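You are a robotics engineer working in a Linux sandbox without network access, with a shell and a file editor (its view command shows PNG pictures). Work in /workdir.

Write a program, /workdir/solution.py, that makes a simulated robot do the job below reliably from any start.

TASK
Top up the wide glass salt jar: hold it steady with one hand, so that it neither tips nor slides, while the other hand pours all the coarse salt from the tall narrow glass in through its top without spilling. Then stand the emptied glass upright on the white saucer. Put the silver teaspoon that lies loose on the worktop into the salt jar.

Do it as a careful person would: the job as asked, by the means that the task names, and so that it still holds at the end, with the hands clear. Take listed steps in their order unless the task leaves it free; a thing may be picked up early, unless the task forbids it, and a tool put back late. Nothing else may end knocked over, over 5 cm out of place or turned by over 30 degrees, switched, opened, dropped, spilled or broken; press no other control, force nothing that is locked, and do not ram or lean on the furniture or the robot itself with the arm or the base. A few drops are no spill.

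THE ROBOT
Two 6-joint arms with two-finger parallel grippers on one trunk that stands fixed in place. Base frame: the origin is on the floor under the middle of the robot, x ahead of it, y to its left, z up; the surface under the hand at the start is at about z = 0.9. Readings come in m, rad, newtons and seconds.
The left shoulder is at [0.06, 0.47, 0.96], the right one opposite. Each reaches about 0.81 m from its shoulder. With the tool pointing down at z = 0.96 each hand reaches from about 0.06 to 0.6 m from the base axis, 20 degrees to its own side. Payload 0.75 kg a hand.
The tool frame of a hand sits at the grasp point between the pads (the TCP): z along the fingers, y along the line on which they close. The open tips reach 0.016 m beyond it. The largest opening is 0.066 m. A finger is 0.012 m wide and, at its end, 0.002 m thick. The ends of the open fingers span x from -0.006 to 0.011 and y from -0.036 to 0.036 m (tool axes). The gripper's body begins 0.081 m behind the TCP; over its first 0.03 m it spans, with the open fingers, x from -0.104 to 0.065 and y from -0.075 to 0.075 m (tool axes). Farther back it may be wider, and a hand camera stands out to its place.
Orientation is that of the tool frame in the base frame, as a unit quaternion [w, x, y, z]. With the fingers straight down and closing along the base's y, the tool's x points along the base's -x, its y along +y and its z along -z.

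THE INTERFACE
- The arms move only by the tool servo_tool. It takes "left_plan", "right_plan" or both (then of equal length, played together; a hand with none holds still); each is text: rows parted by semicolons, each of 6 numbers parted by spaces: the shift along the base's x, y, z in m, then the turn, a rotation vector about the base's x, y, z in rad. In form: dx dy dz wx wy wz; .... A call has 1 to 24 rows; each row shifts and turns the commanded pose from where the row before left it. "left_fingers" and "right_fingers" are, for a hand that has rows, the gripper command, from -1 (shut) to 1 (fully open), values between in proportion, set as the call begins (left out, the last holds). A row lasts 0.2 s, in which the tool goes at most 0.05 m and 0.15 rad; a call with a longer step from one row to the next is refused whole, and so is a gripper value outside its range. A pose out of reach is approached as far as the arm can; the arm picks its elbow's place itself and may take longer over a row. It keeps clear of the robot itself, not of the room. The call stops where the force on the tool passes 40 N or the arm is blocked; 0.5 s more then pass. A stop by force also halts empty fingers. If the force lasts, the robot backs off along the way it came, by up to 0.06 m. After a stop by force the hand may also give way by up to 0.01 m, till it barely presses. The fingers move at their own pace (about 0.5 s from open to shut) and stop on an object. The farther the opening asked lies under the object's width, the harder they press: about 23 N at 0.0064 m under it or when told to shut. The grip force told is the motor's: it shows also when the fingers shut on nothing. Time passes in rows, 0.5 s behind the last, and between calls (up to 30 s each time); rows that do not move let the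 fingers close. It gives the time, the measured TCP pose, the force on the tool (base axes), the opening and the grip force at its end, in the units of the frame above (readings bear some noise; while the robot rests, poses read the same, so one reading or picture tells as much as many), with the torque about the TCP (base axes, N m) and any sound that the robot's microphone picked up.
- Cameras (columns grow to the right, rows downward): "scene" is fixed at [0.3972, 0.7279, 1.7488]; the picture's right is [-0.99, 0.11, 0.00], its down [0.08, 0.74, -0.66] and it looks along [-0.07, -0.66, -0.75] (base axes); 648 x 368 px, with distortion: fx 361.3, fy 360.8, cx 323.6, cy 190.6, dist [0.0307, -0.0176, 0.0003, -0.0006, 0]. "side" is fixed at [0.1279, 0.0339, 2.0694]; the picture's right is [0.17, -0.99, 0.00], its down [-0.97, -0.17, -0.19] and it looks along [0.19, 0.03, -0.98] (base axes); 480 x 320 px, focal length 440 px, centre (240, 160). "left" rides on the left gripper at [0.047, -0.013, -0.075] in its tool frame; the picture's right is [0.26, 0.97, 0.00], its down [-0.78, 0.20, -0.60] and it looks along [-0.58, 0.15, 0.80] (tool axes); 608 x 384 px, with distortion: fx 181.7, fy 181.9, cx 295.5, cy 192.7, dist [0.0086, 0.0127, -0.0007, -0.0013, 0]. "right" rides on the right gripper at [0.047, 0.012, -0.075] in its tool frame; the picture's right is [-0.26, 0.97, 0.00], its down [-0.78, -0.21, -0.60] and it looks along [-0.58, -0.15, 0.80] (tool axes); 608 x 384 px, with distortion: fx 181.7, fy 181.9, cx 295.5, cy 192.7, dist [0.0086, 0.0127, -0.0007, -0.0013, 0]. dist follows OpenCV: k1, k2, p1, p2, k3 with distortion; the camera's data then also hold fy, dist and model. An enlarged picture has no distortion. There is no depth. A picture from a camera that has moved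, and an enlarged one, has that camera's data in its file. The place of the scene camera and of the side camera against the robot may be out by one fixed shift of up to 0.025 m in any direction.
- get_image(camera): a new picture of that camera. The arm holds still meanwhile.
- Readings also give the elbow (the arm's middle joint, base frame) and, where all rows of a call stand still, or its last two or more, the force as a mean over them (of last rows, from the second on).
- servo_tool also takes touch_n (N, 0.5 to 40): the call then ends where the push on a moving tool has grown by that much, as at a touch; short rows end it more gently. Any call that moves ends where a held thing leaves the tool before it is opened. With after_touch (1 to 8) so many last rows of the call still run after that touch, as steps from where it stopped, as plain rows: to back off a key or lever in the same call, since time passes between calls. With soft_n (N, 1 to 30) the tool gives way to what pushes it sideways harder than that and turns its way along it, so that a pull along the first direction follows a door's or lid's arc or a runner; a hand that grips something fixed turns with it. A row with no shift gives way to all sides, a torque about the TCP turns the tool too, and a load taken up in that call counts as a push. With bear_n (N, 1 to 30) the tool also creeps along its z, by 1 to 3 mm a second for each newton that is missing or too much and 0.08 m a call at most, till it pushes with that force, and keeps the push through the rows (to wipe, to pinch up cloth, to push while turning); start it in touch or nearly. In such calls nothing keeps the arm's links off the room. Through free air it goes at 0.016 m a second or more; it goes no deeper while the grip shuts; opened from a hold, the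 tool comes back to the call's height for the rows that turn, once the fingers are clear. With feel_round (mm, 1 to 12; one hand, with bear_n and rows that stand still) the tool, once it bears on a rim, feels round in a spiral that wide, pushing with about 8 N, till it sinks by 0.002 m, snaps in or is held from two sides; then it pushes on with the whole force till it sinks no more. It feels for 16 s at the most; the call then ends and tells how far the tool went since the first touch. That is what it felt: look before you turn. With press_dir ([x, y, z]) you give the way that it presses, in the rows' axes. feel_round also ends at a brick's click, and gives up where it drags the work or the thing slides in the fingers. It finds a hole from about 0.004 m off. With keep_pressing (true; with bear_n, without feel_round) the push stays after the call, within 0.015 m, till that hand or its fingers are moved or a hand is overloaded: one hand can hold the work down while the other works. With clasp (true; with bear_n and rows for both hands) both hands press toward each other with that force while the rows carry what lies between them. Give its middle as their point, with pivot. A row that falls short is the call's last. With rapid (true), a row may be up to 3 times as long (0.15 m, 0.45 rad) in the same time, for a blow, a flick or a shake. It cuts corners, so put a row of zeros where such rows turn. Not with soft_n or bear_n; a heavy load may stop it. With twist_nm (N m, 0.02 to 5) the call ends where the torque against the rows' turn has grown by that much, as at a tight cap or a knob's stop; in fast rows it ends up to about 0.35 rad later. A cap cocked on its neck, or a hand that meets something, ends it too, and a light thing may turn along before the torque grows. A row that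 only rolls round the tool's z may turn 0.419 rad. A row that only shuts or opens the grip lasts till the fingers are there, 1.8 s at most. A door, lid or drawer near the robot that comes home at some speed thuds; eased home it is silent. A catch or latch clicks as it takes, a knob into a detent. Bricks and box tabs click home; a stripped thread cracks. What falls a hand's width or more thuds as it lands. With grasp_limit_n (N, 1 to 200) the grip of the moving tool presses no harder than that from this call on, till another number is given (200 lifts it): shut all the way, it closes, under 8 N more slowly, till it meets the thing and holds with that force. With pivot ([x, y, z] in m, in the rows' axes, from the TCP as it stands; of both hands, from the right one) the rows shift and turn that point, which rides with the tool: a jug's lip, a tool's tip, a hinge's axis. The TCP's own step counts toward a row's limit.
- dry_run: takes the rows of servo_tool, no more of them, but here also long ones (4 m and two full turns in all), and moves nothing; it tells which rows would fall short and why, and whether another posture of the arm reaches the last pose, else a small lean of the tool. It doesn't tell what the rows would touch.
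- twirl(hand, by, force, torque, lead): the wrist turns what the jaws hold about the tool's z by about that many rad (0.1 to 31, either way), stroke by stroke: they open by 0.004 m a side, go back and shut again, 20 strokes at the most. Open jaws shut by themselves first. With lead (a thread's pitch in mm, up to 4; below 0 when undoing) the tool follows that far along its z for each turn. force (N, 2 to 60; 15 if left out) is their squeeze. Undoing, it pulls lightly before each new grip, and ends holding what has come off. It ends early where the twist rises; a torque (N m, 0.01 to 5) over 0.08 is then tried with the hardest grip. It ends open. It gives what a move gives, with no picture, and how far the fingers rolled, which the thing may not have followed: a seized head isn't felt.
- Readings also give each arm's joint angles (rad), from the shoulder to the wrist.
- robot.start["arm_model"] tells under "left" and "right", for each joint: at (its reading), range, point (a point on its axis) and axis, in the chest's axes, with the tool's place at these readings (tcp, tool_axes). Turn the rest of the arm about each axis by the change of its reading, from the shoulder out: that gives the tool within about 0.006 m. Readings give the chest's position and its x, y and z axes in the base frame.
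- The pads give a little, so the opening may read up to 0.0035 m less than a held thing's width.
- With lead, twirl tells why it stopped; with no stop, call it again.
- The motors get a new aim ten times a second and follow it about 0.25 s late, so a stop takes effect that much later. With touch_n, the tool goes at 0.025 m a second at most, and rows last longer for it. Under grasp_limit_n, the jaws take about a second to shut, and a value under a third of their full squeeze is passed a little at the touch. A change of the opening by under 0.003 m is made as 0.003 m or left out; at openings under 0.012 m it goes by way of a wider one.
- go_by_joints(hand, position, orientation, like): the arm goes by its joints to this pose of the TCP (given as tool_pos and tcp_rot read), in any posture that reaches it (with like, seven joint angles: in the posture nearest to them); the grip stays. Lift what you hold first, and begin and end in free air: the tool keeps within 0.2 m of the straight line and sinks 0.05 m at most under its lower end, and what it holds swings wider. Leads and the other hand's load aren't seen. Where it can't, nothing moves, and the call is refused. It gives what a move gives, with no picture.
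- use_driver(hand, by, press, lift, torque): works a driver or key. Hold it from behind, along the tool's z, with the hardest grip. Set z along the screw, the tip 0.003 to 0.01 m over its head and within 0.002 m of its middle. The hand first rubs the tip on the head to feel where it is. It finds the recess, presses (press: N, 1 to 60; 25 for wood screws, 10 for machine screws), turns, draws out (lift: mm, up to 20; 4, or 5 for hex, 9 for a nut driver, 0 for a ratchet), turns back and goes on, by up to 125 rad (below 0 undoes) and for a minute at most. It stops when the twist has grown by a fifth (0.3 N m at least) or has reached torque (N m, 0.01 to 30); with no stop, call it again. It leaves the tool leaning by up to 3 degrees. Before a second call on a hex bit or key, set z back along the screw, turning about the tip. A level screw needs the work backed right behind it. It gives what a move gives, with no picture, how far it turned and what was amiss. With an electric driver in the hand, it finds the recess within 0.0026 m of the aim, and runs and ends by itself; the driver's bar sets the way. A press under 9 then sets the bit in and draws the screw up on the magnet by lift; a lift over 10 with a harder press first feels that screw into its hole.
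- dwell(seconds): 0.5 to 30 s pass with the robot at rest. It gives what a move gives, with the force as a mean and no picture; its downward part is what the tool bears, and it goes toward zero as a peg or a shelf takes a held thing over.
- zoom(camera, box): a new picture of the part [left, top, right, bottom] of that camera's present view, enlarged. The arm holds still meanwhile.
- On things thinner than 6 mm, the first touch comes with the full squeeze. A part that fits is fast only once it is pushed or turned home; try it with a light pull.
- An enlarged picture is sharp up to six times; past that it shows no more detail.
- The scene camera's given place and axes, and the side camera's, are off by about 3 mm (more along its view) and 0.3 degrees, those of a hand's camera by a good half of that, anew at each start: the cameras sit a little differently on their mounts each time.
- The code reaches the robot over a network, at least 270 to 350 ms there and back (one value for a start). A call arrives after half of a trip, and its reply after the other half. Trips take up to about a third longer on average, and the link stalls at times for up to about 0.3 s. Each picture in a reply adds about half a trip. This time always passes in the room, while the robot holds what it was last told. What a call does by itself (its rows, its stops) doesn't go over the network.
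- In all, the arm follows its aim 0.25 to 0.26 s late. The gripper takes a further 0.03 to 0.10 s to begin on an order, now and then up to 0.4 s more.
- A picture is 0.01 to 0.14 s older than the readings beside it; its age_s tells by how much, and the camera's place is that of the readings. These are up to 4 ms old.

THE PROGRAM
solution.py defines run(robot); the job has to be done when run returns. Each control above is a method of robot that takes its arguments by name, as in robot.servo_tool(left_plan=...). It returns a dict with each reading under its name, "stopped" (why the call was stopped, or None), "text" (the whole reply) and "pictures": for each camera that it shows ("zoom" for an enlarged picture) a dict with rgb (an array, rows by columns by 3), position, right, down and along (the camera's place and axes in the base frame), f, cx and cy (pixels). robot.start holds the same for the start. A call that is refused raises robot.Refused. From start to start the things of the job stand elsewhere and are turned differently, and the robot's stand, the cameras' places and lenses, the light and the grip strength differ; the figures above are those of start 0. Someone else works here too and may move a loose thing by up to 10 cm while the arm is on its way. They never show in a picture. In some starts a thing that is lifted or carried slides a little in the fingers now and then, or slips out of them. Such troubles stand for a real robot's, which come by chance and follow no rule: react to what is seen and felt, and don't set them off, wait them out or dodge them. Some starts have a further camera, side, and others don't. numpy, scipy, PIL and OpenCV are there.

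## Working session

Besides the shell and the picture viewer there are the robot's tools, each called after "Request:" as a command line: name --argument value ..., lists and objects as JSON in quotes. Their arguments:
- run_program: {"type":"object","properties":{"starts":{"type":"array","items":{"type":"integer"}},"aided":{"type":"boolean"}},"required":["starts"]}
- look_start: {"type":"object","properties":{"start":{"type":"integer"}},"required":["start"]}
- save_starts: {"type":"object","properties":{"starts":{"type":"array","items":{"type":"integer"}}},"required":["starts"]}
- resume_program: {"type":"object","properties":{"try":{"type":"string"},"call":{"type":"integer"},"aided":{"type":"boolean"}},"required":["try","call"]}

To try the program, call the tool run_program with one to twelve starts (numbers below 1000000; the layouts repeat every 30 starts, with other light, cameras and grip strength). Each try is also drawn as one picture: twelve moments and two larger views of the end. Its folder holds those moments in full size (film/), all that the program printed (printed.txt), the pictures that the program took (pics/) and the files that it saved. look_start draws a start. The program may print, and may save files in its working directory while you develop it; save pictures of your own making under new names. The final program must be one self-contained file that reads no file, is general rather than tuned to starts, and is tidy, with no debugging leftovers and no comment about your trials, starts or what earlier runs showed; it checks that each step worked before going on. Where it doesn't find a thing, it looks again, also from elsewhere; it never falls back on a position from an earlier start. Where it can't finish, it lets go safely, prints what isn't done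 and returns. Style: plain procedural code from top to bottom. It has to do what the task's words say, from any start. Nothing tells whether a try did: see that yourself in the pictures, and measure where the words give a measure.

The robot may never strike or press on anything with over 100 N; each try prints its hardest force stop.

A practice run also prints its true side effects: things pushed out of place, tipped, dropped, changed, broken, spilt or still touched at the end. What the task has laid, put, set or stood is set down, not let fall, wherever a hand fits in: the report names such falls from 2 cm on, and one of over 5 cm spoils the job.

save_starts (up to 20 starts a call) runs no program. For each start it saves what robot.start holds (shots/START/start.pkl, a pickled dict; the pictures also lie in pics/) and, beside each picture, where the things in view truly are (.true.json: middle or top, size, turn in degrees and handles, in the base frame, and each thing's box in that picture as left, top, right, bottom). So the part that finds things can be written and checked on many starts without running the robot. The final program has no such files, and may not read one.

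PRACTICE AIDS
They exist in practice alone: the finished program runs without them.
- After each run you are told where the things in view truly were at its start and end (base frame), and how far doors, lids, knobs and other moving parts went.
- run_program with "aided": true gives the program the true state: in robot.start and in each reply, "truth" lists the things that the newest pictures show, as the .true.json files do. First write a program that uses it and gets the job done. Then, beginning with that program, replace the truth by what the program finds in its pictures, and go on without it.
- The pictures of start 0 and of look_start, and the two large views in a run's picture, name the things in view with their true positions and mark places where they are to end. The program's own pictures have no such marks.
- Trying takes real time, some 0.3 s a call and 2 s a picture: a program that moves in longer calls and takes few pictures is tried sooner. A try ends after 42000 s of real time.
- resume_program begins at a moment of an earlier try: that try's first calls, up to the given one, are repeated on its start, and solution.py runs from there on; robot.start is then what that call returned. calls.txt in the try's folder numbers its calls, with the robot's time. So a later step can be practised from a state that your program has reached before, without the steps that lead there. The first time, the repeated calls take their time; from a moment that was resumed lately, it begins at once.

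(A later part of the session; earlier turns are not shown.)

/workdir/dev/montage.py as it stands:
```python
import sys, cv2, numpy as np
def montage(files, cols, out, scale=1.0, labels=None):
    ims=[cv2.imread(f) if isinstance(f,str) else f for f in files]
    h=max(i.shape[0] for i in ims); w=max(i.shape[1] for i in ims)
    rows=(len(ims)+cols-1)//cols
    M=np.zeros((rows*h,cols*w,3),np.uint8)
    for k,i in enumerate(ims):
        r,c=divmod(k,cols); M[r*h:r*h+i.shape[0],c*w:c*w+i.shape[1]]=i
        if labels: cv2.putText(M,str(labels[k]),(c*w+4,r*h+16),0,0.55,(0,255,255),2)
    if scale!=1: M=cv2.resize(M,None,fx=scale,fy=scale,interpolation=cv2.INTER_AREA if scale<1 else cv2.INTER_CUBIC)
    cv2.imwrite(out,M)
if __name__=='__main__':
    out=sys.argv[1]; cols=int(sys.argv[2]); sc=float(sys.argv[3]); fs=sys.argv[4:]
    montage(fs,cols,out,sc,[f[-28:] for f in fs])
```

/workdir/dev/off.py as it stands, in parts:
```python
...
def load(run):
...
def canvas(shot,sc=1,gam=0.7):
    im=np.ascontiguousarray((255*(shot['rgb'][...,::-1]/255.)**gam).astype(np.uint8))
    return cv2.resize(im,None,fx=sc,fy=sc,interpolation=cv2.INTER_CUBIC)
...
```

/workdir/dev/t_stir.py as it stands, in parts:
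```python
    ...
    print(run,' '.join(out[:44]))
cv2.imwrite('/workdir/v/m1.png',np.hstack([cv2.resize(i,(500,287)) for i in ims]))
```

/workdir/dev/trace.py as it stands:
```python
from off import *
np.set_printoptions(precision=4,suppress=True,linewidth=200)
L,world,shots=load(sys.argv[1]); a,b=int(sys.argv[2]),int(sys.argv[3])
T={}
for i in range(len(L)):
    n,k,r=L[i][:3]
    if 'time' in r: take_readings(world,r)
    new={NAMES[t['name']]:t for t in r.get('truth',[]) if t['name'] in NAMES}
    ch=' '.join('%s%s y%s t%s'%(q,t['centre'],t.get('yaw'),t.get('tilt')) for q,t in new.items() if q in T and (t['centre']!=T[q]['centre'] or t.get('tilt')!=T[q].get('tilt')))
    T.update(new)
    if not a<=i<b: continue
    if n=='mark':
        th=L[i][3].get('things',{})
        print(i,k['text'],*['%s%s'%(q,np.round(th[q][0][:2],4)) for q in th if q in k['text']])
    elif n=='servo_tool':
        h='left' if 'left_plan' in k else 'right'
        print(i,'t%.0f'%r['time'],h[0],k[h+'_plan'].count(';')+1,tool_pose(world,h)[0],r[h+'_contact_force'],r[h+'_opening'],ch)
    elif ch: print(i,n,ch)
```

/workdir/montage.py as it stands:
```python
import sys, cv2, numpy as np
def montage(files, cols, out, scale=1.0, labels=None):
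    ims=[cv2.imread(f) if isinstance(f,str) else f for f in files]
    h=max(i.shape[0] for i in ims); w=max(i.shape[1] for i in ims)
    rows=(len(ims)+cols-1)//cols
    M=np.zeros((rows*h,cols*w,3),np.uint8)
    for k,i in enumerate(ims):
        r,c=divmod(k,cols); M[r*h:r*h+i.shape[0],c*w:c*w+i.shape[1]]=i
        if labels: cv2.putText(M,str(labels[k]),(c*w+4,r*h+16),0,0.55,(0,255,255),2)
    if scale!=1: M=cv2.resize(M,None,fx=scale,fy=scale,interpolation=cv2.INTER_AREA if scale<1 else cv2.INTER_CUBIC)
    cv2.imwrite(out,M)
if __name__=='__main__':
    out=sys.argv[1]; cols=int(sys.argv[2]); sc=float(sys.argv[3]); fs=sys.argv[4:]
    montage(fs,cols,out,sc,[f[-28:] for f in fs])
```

Request:
run_program --starts '[216,1043,1075,1026,1008,1047]' --aided false

```text
start 216: the program ran to its end; ended at 516 s after 234 calls; force stops 0; side effects: none; picture: runs/045_start216/film.png
truly, at the start (base frame, m): salt jar middle [0.507, -0.005, 0.959], turned 42.0 degrees; beer glass middle [0.462, -0.197, 0.963], turned 94.0 degrees; saucer middle [0.304, -0.178, 0.907], turned -142.0 degrees; long teaspoon middle [0.293, 0.157, 0.904], turned -17.0 degrees; washer programme dial middle [0.192, 0.641, 0.793], turned to 0.0 degrees (shut 0.0, open 270.0); slotted turner middle [0.635, -0.475, 0.951], turned -49.0 degrees; saucepan middle [0.451, -0.802, 0.967], turned 75.0 degrees
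truly, at the end (base frame, m): salt jar middle [0.509, -0.012, 0.959], turned 50.0 degrees; beer glass middle [0.31, -0.181, 0.969], turned 102.0 degrees; saucer middle [0.304, -0.178, 0.907], turned -142.0 degrees; long teaspoon middle [0.514, -0.01, 0.973], turned 134.0 degrees; dishwasher delay button middle [0.238, -0.224, 0.783], slid to -0.0 (shut 0.0, open 0.002); dishwasher half load button middle [0.238, -0.261, 0.783], slid to -0.0 (shut 0.0, open 0.002); dishwasher power button middle [0.238, 0.113, 0.783], slid to -0.0 (shut 0.0, open 0.002); dishwasher eco button middle [0.238, 0.069, 0.783], slid to -0.0 (shut 0.0, open 0.002); dishwasher auto button middle [0.238, 0.037, 0.783], slid to -0.0 (shut 0.0, open 0.002); dishwasher quick button middle [0.238, -0.027, 0.783], slid to -0.0 (shut 0.0, open 0.002); dishwasher intensive button middle [0.238, 0.005, 0.783], slid to -0.0 (shut 0.0, open 0.002)
truly, parts that move: washer programme dial turns from 0 (shut) to 270 (open) degrees: 0 at the start, 0 to 0 on the way, 0 at the end; dishwasher eco button slides from 0 (shut) to 2 (open) mm: -0 at the start, -0 to -0 on the way, -0 at the end; dishwasher power button slides from 0 (shut) to 2 (open) mm: -0 at the start, -0 to -0 on the way, -0 at the end; dishwasher auto button slides from 0 (shut) to 2 (open) mm: -0 at the start, -0 to -0 on the way, -0 at the end; dishwasher intensive button slides from 0 (shut) to 2 (open) mm: -0 at the start, -0 to -0 on the way, -0 at the end; dishwasher quick button slides from 0 (shut) to 2 (open) mm: -0 at the start, -0 to -0 on the way, -0 at the end; tongs arm turns from 0 (shut) to 18 (open) degrees: 0.2 at the start, 0.2 to 0.2 on the way, 0.2 at the end; washer start button slides from 0 (shut) to 2 (open)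 mm: -0 at the start, -0 to -0 on the way, -0 at the end
  [109] close_look glass -> False
  [110] come_to right glass -> False
  [111] take_glass -> False
  [112] pour_salt -> False
  [282] close_look glass -> False
  [286] close_look glass -> False
  [306] come_to left spoon -> False
  [307] take_spoon -> False
  [308] put_spoon -> False
  [378] stirred -> False
  [379] stirred -> False
Done: the salt is in the jar, the glass on the saucer and the teaspoon in the jar.

start 1043: the program ran to its end; ended at 500 s after 207 calls; force stops 0; side effects: none; picture: runs/045_start1043/film.png
truly, at the start (base frame, m): salt jar middle [0.42, -0.076, 0.959], turned 104.0 degrees; beer glass middle [0.578, -0.144, 0.963], turned 134.0 degrees; saucer middle [0.361, -0.272, 0.907], turned -19.0 degrees; long teaspoon middle [0.462, 0.237, 0.904], turned 9.0 degrees; dishwasher start button middle [0.238, -0.359, 0.783], slid to -0.0 (shut 0.0, open 0.002); washer programme dial middle [0.192, 0.641, 0.793], turned to 0.0 degrees (shut 0.0, open 270.0); slotted turner middle [0.635, -0.475, 0.951], turned -49.0 degrees; saucepan middle [0.451, -0.802, 0.967], turned 75.0 degrees
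truly, at the end (base frame, m): salt jar middle [0.424, -0.075, 0.959], turned 105.0 degrees; beer glass middle [0.364, -0.272, 0.969], turned 41.0 degrees; saucer middle [0.361, -0.272, 0.907], turned -19.0 degrees; long teaspoon middle [0.432, -0.075, 0.967], turned 89.0 degrees; dishwasher delay button middle [0.238, -0.224, 0.783], slid to -0.0 (shut 0.0, open 0.002); dishwasher power button middle [0.238, 0.113, 0.783], slid to -0.0 (shut 0.0, open 0.002); dishwasher eco button middle [0.238, 0.069, 0.783], slid to -0.0 (shut 0.0, open 0.002); dishwasher start button middle [0.238, -0.359, 0.783], slid to -0.0 (shut 0.0, open 0.002); dishwasher auto button middle [0.238, 0.037, 0.783], slid to -0.0 (shut 0.0, open 0.002); dishwasher quick button middle [0.238, -0.027, 0.783], slid to -0.0 (shut 0.0, open 0.002); dishwasher intensive button middle [0.238, 0.005, 0.783], slid to -0.0 (shut 0.0, open 0.002)
truly, parts that move: dishwasher start button slides from 0 (shut) to 2 (open) mm: -0 at the start, -0 to -0 on the way, -0 at the end; washer programme dial turns from 0 (shut) to 270 (open) degrees: 0 at the start, 0 to 0 on the way, 0 at the end; tongs arm turns from 0 (shut) to 18 (open) degrees: 0.2 at the start, 0.2 to 0.2 on the way, 0.2 at the end; washer start button slides from 0 (shut) to 2 (open) mm: -0 at the start, -0 to -0 on the way, -0 at the end; washer spin speed button slides from 0 (shut) to 2 (open) mm: -0 at the start, -0 to -0 on the way, -0 at the end; washer extra rinse button slides from 0 (shut) to 2 (open) mm: -0 at the start, -0 to -0 on the way, -0 at the end; washer temperature button slides from 0 (shut) to 2 (open) mm: -0 at the start, -0 to -0 on the way, -0 at the end; dishwasher delay button slides from 0 (shut) to 2 (open)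 mm: -0 at the start, -0 to -0 on the way, -0 at the end
  [338] stirred -> False
  [339] stirred -> False
Done: the salt is in the jar, the glass on the saucer and the teaspoon in the jar.

start 1075: the program ran to its end; ended at 502 s after 212 calls; force stops 0; side effects: none; picture: runs/045_start1075/film.png
truly, at the start (base frame, m): salt jar middle [0.388, 0.067, 0.959], turned -142.0 degrees; beer glass middle [0.514, -0.168, 0.963], turned 5.0 degrees; saucer middle [0.315, -0.156, 0.907], turned -169.0 degrees; long teaspoon middle [0.465, 0.267, 0.904], turned 67.0 degrees; washer programme dial middle [0.192, 0.641, 0.793], turned to 0.0 degrees (shut 0.0, open 270.0); slotted turner middle [0.635, -0.475, 0.951], turned -49.0 degrees; saucepan middle [0.451, -0.802, 0.967], turned 75.0 degrees
truly, at the end (base frame, m): salt jar middle [0.389, 0.066, 0.959], turned -141.0 degrees; beer glass middle [0.319, -0.153, 0.969], turned 13.0 degrees; saucer middle [0.315, -0.156, 0.907], turned -169.0 degrees; long teaspoon middle [0.391, 0.068, 0.977], turned -172.0 degrees; dishwasher delay button middle [0.238, -0.224, 0.783], slid to -0.0 (shut 0.0, open 0.002); dishwasher power button middle [0.238, 0.113, 0.783], slid to -0.0 (shut 0.0, open 0.002); dishwasher eco button middle [0.238, 0.069, 0.783], slid to -0.0 (shut 0.0, open 0.002); dishwasher auto button middle [0.238, 0.037, 0.783], slid to -0.0 (shut 0.0, open 0.002); dishwasher quick button middle [0.238, -0.027, 0.783], slid to -0.0 (shut 0.0, open 0.002); dishwasher intensive button middle [0.238, 0.005, 0.783], slid to -0.0 (shut 0.0, open 0.002)
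truly, parts that move: washer programme dial turns from 0 (shut) to 270 (open) degrees: 0 at the start, 0 to 0 on the way, 0 at the end; tongs arm turns from 0 (shut) to 18 (open) degrees: 0.2 at the start, 0.2 to 0.2 on the way, 0.2 at the end; washer start button slides from 0 (shut) to 2 (open) mm: -0 at the start, -0 to -0 on the way, -0 at the end; washer spin speed button slides from 0 (shut) to 2 (open) mm: -0 at the start, -0 to -0 on the way, -0 at the end; washer extra rinse button slides from 0 (shut) to 2 (open) mm: -0 at the start, -0 to -0 on the way, -0 at the end; washer temperature button slides from 0 (shut) to 2 (open) mm: -0 at the start, -0 to -0 on the way, -0 at the end; dishwasher power button slides from 0 (shut) to 2 (open) mm: -0 at the start, -0 to -0 on the way, -0 at the end; dishwasher start button slides from 0 (shut) to 2 (open) mm: -0 at the start, -0 to -0 on the way, -0 at the end
  [270] come_to left spoon -> False
  [271] take_spoon -> False
  [272] put_spoon -> False
  [343] stirred -> False
  [344] stirred -> False
Done: the salt is in the jar, the glass on the saucer and the teaspoon in the jar.

start 1026: the program ran to its end; ended at 635 s after 262 calls; force stops 0; side effects: none; picture: runs/045_start1026/film.png
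truly, at the start (base frame, m): salt jar middle [0.507, -0.005, 0.959], turned 42.0 degrees; beer glass middle [0.462, -0.197, 0.963], turned 94.0 degrees; saucer middle [0.304, -0.178, 0.907], turned -142.0 degrees; long teaspoon middle [0.293, 0.157, 0.904], turned -17.0 degrees; washer programme dial middle [0.192, 0.641, 0.793], turned to 0.0 degrees (shut 0.0, open 270.0); slotted turner middle [0.635, -0.475, 0.951], turned -49.0 degrees; saucepan middle [0.451, -0.802, 0.967], turned 75.0 degrees
truly, at the end (base frame, m): salt jar middle [0.508, -0.004, 0.959], turned 42.0 degrees; beer glass middle [0.304, -0.175, 0.969], turned 149.0 degrees; saucer middle [0.304, -0.178, 0.907], turned -142.0 degrees; long teaspoon middle [0.51, -0.01, 0.972], turned 136.0 degrees; dishwasher delay button middle [0.238, -0.224, 0.783], slid to -0.0 (shut 0.0, open 0.002); dishwasher half load button middle [0.238, -0.261, 0.783], slid to -0.0 (shut 0.0, open 0.002); dishwasher power button middle [0.238, 0.113, 0.783], slid to -0.0 (shut 0.0, open 0.002); dishwasher eco button middle [0.238, 0.069, 0.783], slid to -0.0 (shut 0.0, open 0.002); dishwasher auto button middle [0.238, 0.037, 0.783], slid to -0.0 (shut 0.0, open 0.002); dishwasher quick button middle [0.238, -0.027, 0.783], slid to -0.0 (shut 0.0, open 0.002); dishwasher intensive button middle [0.238, 0.005, 0.783], slid to -0.0 (shut 0.0, open 0.002)
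truly, parts that move: washer programme dial turns from 0 (shut) to 270 (open) degrees: 0 at the start, 0 to 0 on the way, 0 at the end; tongs arm turns from 0 (shut) to 18 (open) degrees: 0.2 at the start, 0.2 to 0.2 on the way, 0.2 at the end; washer start button slides from 0 (shut) to 2 (open) mm: -0 at the start, -0 to -0 on the way, -0 at the end; washer spin speed button slides from 0 (shut) to 2 (open) mm: -0 at the start, -0 to -0 on the way, -0 at the end; washer extra rinse button slides from 0 (shut) to 2 (open) mm: -0 at the start, -0 to -0 on the way, -0 at the end; washer temperature button slides from 0 (shut) to 2 (open) mm: -0 at the start, -0 to -0 on the way, -0 at the end; dishwasher start button slides from 0 (shut) to 2 (open) mm: -0 at the start, -0 to -0 on the way, -0 at the end; dishwasher half load button slides from 0 (shut) to 2 (open) mm: -0 at the start, -0 to -0 on the way, -0 at the end
  [286] STOP stopped in row 8 (left hand): the held thing left the tool; the commanded pose is now the measured one time: 415.5 left_tool_pos: [0.2514, 0.1574, 0.9703] left_tcp_rot: [0.043, 0.982, -0.117, 0.142] left
  [287] follow left -> False
  [288] take_spoon -> False
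  [289] put_spoon -> False
  [417] stirred -> False
  [418] stirred -> False
Done: the salt is in the jar, the glass on the saucer and the teaspoon in the jar.

start 1008: the program ran to its end; ended at 484 s after 202 calls; force stops 0; side effects: none; picture: runs/045_start1008/film.png
truly, at the start (base frame, m): salt jar middle [0.481, -0.024, 0.959], turned 30.0 degrees; beer glass middle [0.488, -0.211, 0.963], turned 52.0 degrees; saucer middle [0.335, -0.305, 0.907], turned 89.0 degrees; long teaspoon middle [0.462, 0.225, 0.904], turned 73.0 degrees; washer programme dial middle [0.192, 0.641, 0.793], turned to 0.0 degrees (shut 0.0, open 270.0); slotted turner middle [0.635, -0.475, 0.951], turned -49.0 degrees; saucepan middle [0.451, -0.802, 0.967], turned 75.0 degrees
truly, at the end (base frame, m): salt jar middle [0.482, -0.025, 0.959], turned 32.0 degrees; beer glass middle [0.338, -0.308, 0.969], turned 29.0 degrees; saucer middle [0.335, -0.305, 0.907], turned 89.0 degrees; long teaspoon middle [0.487, -0.019, 0.972], turned 142.0 degrees; dishwasher delay button middle [0.238, -0.224, 0.783], slid to -0.0 (shut 0.0, open 0.002); dishwasher power button middle [0.238, 0.113, 0.783], slid to -0.0 (shut 0.0, open 0.002); dishwasher eco button middle [0.238, 0.069, 0.783], slid to -0.0 (shut 0.0, open 0.002); dishwasher auto button middle [0.238, 0.037, 0.783], slid to -0.0 (shut 0.0, open 0.002); dishwasher quick button middle [0.238, -0.027, 0.783], slid to -0.0 (shut 0.0, open 0.002); dishwasher intensive button middle [0.238, 0.005, 0.783], slid to -0.0 (shut 0.0, open 0.002)
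truly, parts that move: washer programme dial turns from 0 (shut) to 270 (open) degrees: 0 at the start, 0 to 0 on the way, 0 at the end; tongs arm turns from 0 (shut) to 18 (open) degrees: 0.2 at the start, 0.2 to 0.2 on the way, 0.2 at the end; washer start button slides from 0 (shut) to 2 (open) mm: -0 at the start, -0 to -0 on the way, -0 at the end; washer spin speed button slides from 0 (shut) to 2 (open) mm: -0 at the start, -0 to -0 on the way, -0 at the end; washer extra rinse button slides from 0 (shut) to 2 (open) mm: -0 at the start, -0 to -0 on the way, -0 at the end; washer temperature button slides from 0 (shut) to 2 (open) mm: -0 at the start, -0 to -0 on the way, -0 at the end; dishwasher power button slides from 0 (shut) to 2 (open) mm: -0 at the start, -0 to -0 on the way, -0 at the end; dishwasher eco button slides from 0 (shut) to 2 (open) mm: -0 at the start, -0 to -0 on the way, -0 at the end
  [325] stirred -> False
  [326] stirred -> False
Done: the salt is in the jar, the glass on the saucer and the teaspoon in the jar.

start 1047: the program ran to its end; ended at 498 s after 213 calls; force stops 0; side effects: none; picture: runs/045_start1047/film.png
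truly, at the start (base frame, m): salt jar middle [0.435, 0.216, 0.959], turned 43.0 degrees; beer glass middle [0.392, -0.072, 0.963], turned 20.0 degrees; saucer middle [0.355, -0.276, 0.907], turned 33.0 degrees; long teaspoon middle [0.325, 0.363, 0.904], turned 164.0 degrees; saucepan middle [0.451, -0.752, 0.967], turned 75.0 degrees; dishwasher start button middle [0.238, -0.309, 0.783], slid to -0.0 (shut 0.0, open 0.002); slotted turner middle [0.635, -0.425, 0.951], turned -49.0 degrees; washer programme dial middle [0.192, 0.691, 0.793], turned to 0.0 degrees (shut 0.0, open 270.0)
truly, at the end (base frame, m): salt jar middle [0.436, 0.215, 0.959], turned 45.0 degrees; beer glass middle [0.356, -0.277, 0.969], turned -3.0 degrees; saucer middle [0.355, -0.276, 0.907], turned 33.0 degrees; long teaspoon middle [0.439, 0.213, 0.979], turned -144.0 degrees; dishwasher half load button middle [0.238, -0.211, 0.783], slid to -0.0 (shut 0.0, open 0.002); dishwasher delay button middle [0.238, -0.174, 0.783], slid to -0.0 (shut 0.0, open 0.002); dishwasher eco button middle [0.238, 0.119, 0.783], slid to -0.0 (shut 0.0, open 0.002); dishwasher start button middle [0.238, -0.309, 0.783], slid to -0.0 (shut 0.0, open 0.002); dishwasher auto button middle [0.238, 0.087, 0.783], slid to -0.0 (shut 0.0, open 0.002); dishwasher intensive button middle [0.238, 0.055, 0.783], slid to -0.0 (shut 0.0, open 0.002); dishwasher quick button middle [0.238, 0.023, 0.783], slid to -0.0 (shut 0.0, open 0.002)
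truly, parts that move: dishwasher start button slides from 0 (shut) to 2 (open) mm: -0 at the start, -0 to -0 on the way, -0 at the end; washer programme dial turns from 0 (shut) to 270 (open) degrees: 0 at the start, 0 to 0 on the way, 0 at the end; tongs arm turns from 0 (shut) to 18 (open) degrees: 0.2 at the start, 0.2 to 0.2 on the way, 0.2 at the end; dishwasher delay button slides from 0 (shut) to 2 (open) mm: -0 at the start, -0 to -0 on the way, -0 at the end; dishwasher half load button slides from 0 (shut) to 2 (open) mm: -0 at the start, -0 to -0 on the way, -0 at the end; washer start button slides from 0 (shut) to 2 (open) mm: -0 at the start, -0 to -0 on the way, -0 at the end; washer spin speed button slides from 0 (shut) to 2 (open) mm: -0 at the start, -0 to -0 on the way, -0 at the end; washer extra rinse button slides from 0 (shut) to 2 (open) mm: -0 at the start, -0 to -0 on the way, -0 at the end
  [340] stirred -> False
  [341] stirred -> False
Done: the salt is in the jar, the glass on the saucer and the teaspoon in the jar.
```

```bash
cd /workdir/dev; python3 trace.py 045_start1026 268 292; python3 trace.py 045_start1026 356 392 | grep -v best_of | head -40; python3 - <<'E'
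from off import *
L,w,shots=load('045_start1026')
I=[k for k in shots if isinstance(k,int) and shots[k]['camera']=='left' and 255<k<400]
print(I)
sel=[I[0],I[1],I[2],I[3]]+I[-5:-1]
ims=[cv2.resize(canvas(shots[k],1,0.6),(380,240),interpolation=cv2.INTER_AREA) for k in sel]
for i,k in zip(ims,sel): cv2.putText(i,str(k),(4,20),0,0.7,(0,255,255),2)
cv2.imwrite('/workdir/v/m1.png',np.vstack([np.hstack(ims[:4]),np.hstack(ims[4:])]))
E
```

```text
268 close_look spoon -> True spoon[0.2878 0.1613]
269 come_to left spoon -> True spoon[0.2878 0.1613]
270 t401 l 5 [0.2491 0.1717 0.9389] [1.0, -0.8, 6.7] 0.0296 
271 t403 l 4 [0.2498 0.1711 0.9367] [-0.6, -0.8, 6.7] 0.0296 
273 best_of -> [-2  1  3] 0.72
274 close_look spoon -> True spoon[0.2862 0.1619]
275 t405 l 5 [0.2492 0.1734 0.9219] [1.9, 0.6, 7.6] 0.0296 
276 t406 l 1 [0.2487 0.1725 0.9201] [1.4, -1.2, 7.7] 0.0296 
277 t407 l 1 [0.2482 0.1723 0.9184] [1.3, -0.9, 6.9] 0.0296 
278 t408 l 1 [0.2485 0.1717 0.9164] [0.5, -0.7, 6.7] 0.0296 
279 t409 l 1 [0.2485 0.172  0.9159] [0.9, -2.7, 15.4] 0.0293 
280 t410 l 1 [0.249  0.1713 0.9161] [-0.1, -2.0, 20.8] 0.0293 
281 t411 l 1 [0.2487 0.1719 0.9155] [-1.4, 1.4, 11.6] 0.0293 
282 sink_to_touch left -> True
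283 t413 l 1 [0.2487 0.1719 0.9155] [0.4, 0.7, 9.4] 0.0101 
284 set_fingers left -> 0.0101
285 grip_thing left spoon -> True
286 t416 l 8 [0.252  0.1704 0.9663] [1.4, -0.7, 1.5] 0.0 
287 follow left -> False
288 take_spoon -> False
289 put_spoon -> False
290 t417 l 1 [0.2515 0.1702 0.9662] [-1.5, 0.6, -0.3] 0.0241 
291 set_fingers left -> 0.0241
360 close_look spoon -> True spoon[0.2765 0.1618]
361 come_to left spoon -> True spoon[0.2765 0.1618]
362 t561 l 6 [0.2378 0.1736 0.9361] [-0.4, 1.2, 4.7] 0.0299 
365 close_look spoon -> True spoon[0.2774 0.1618]
366 t564 l 5 [0.24   0.1712 0.9241] [-0.6, -1.0, 7.4] 0.0299 
367 t565 l 1 [0.2402 0.1712 0.9216] [-1.0, -0.8, 6.8] 0.0299 
368 t566 l 1 [0.2407 0.1714 0.9203] [-0.3, 0.4, 6.5] 0.0299 
369 t567 l 1 [0.2408 0.1716 0.9194] [0.5, -2.4, 7.6] 0.0299 
370 t568 l 1 [0.2408 0.1713 0.9163] [-0.2, -1.9, 7.2] 0.0299 
371 t569 l 1 [0.2407 0.1712 0.9159] [-0.4, -3.7, 15.6] 0.0296 
372 t570 l 1 [0.2406 0.171  0.9155] [-0.7, -2.6, 21.4] 0.0296 
373 t571 l 1 [0.2408 0.1711 0.9156] [-3.1, 3.0, 12.2] 0.0296 
374 sink_to_touch left -> True
375 t572 l 1 [0.2407 0.1707 0.9156] [-1.7, -1.6, 9.5] 0.0096 
376 set_fingers left -> 0.0096
377 grip_thing left spoon -> True
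378 t575 l 8 [0.2381 0.1695 0.9663] [1.6, -1.2, -10.7] 0.0096 
379 take_spoon -> True
380 t580 l 17 [0.423  0.1509 1.1518] [-11.0, 10.5, -10.7] 0.0096 
381 t584 l 16 [0.503  0.0038 1.1465] [-14.8, 17.0, -9.0] 0.0096 
382 travel left -> True
387 still_there jar -> True jar[0.5069 0.0035]
388 t588 l 4 [0.5032 0.005  1.1368] [21.7, -25.7, 12.0] 0.0096 
389 t589 l 4 [0.5038 0.0087 1.1434] [16.4, -20.6, 7.9] 0.0096 
390 t592 l 11 [0.4955 0.0091 1.0468] [13.1, -14.9, 4.6] 0.0096 
391 t594 l 4 [0.4998 0.0065 1.0689] [-13.4, 13.2, -7.9] 0.0096 
[264, 272, 296, 299, 302, 305, 309, 313, 356, 363, 383]
```

View /workdir/v/m1.png

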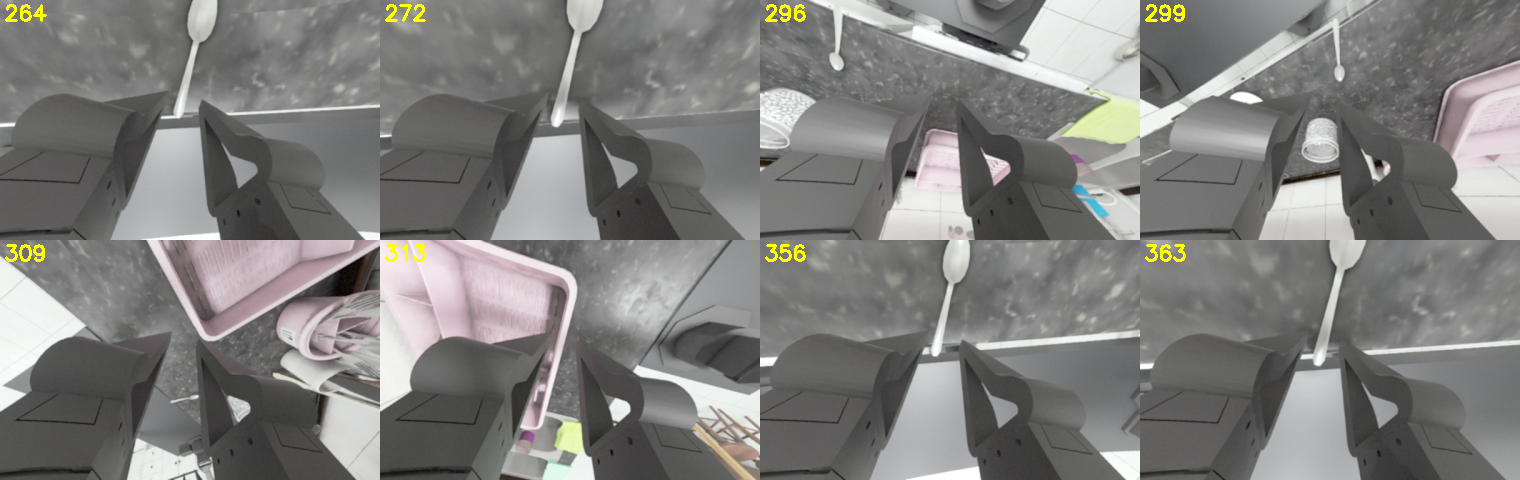

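```bash
cd /workdir && cat build.sh && ./build.sh final && wc -l solution.py && python3 -m py_compile solution.py && grep -n -i -E "truth|open\(|pickle|imwrite|start [0-9]|trial|debug" solution.py | head -20; awk 'length>120' solution.py | wc -l
```

```text
#!/bin/bash
cd /workdir
if [ "$1" = final ]; then cat parts/*.py > solution.py; else cat parts/*.py dev/wrap.py > solution.py; fi
python3 -c "import solution" && wc -l solution.py; rm -rf __pycache__
1772 solution.py
1772 solution.py
0
```

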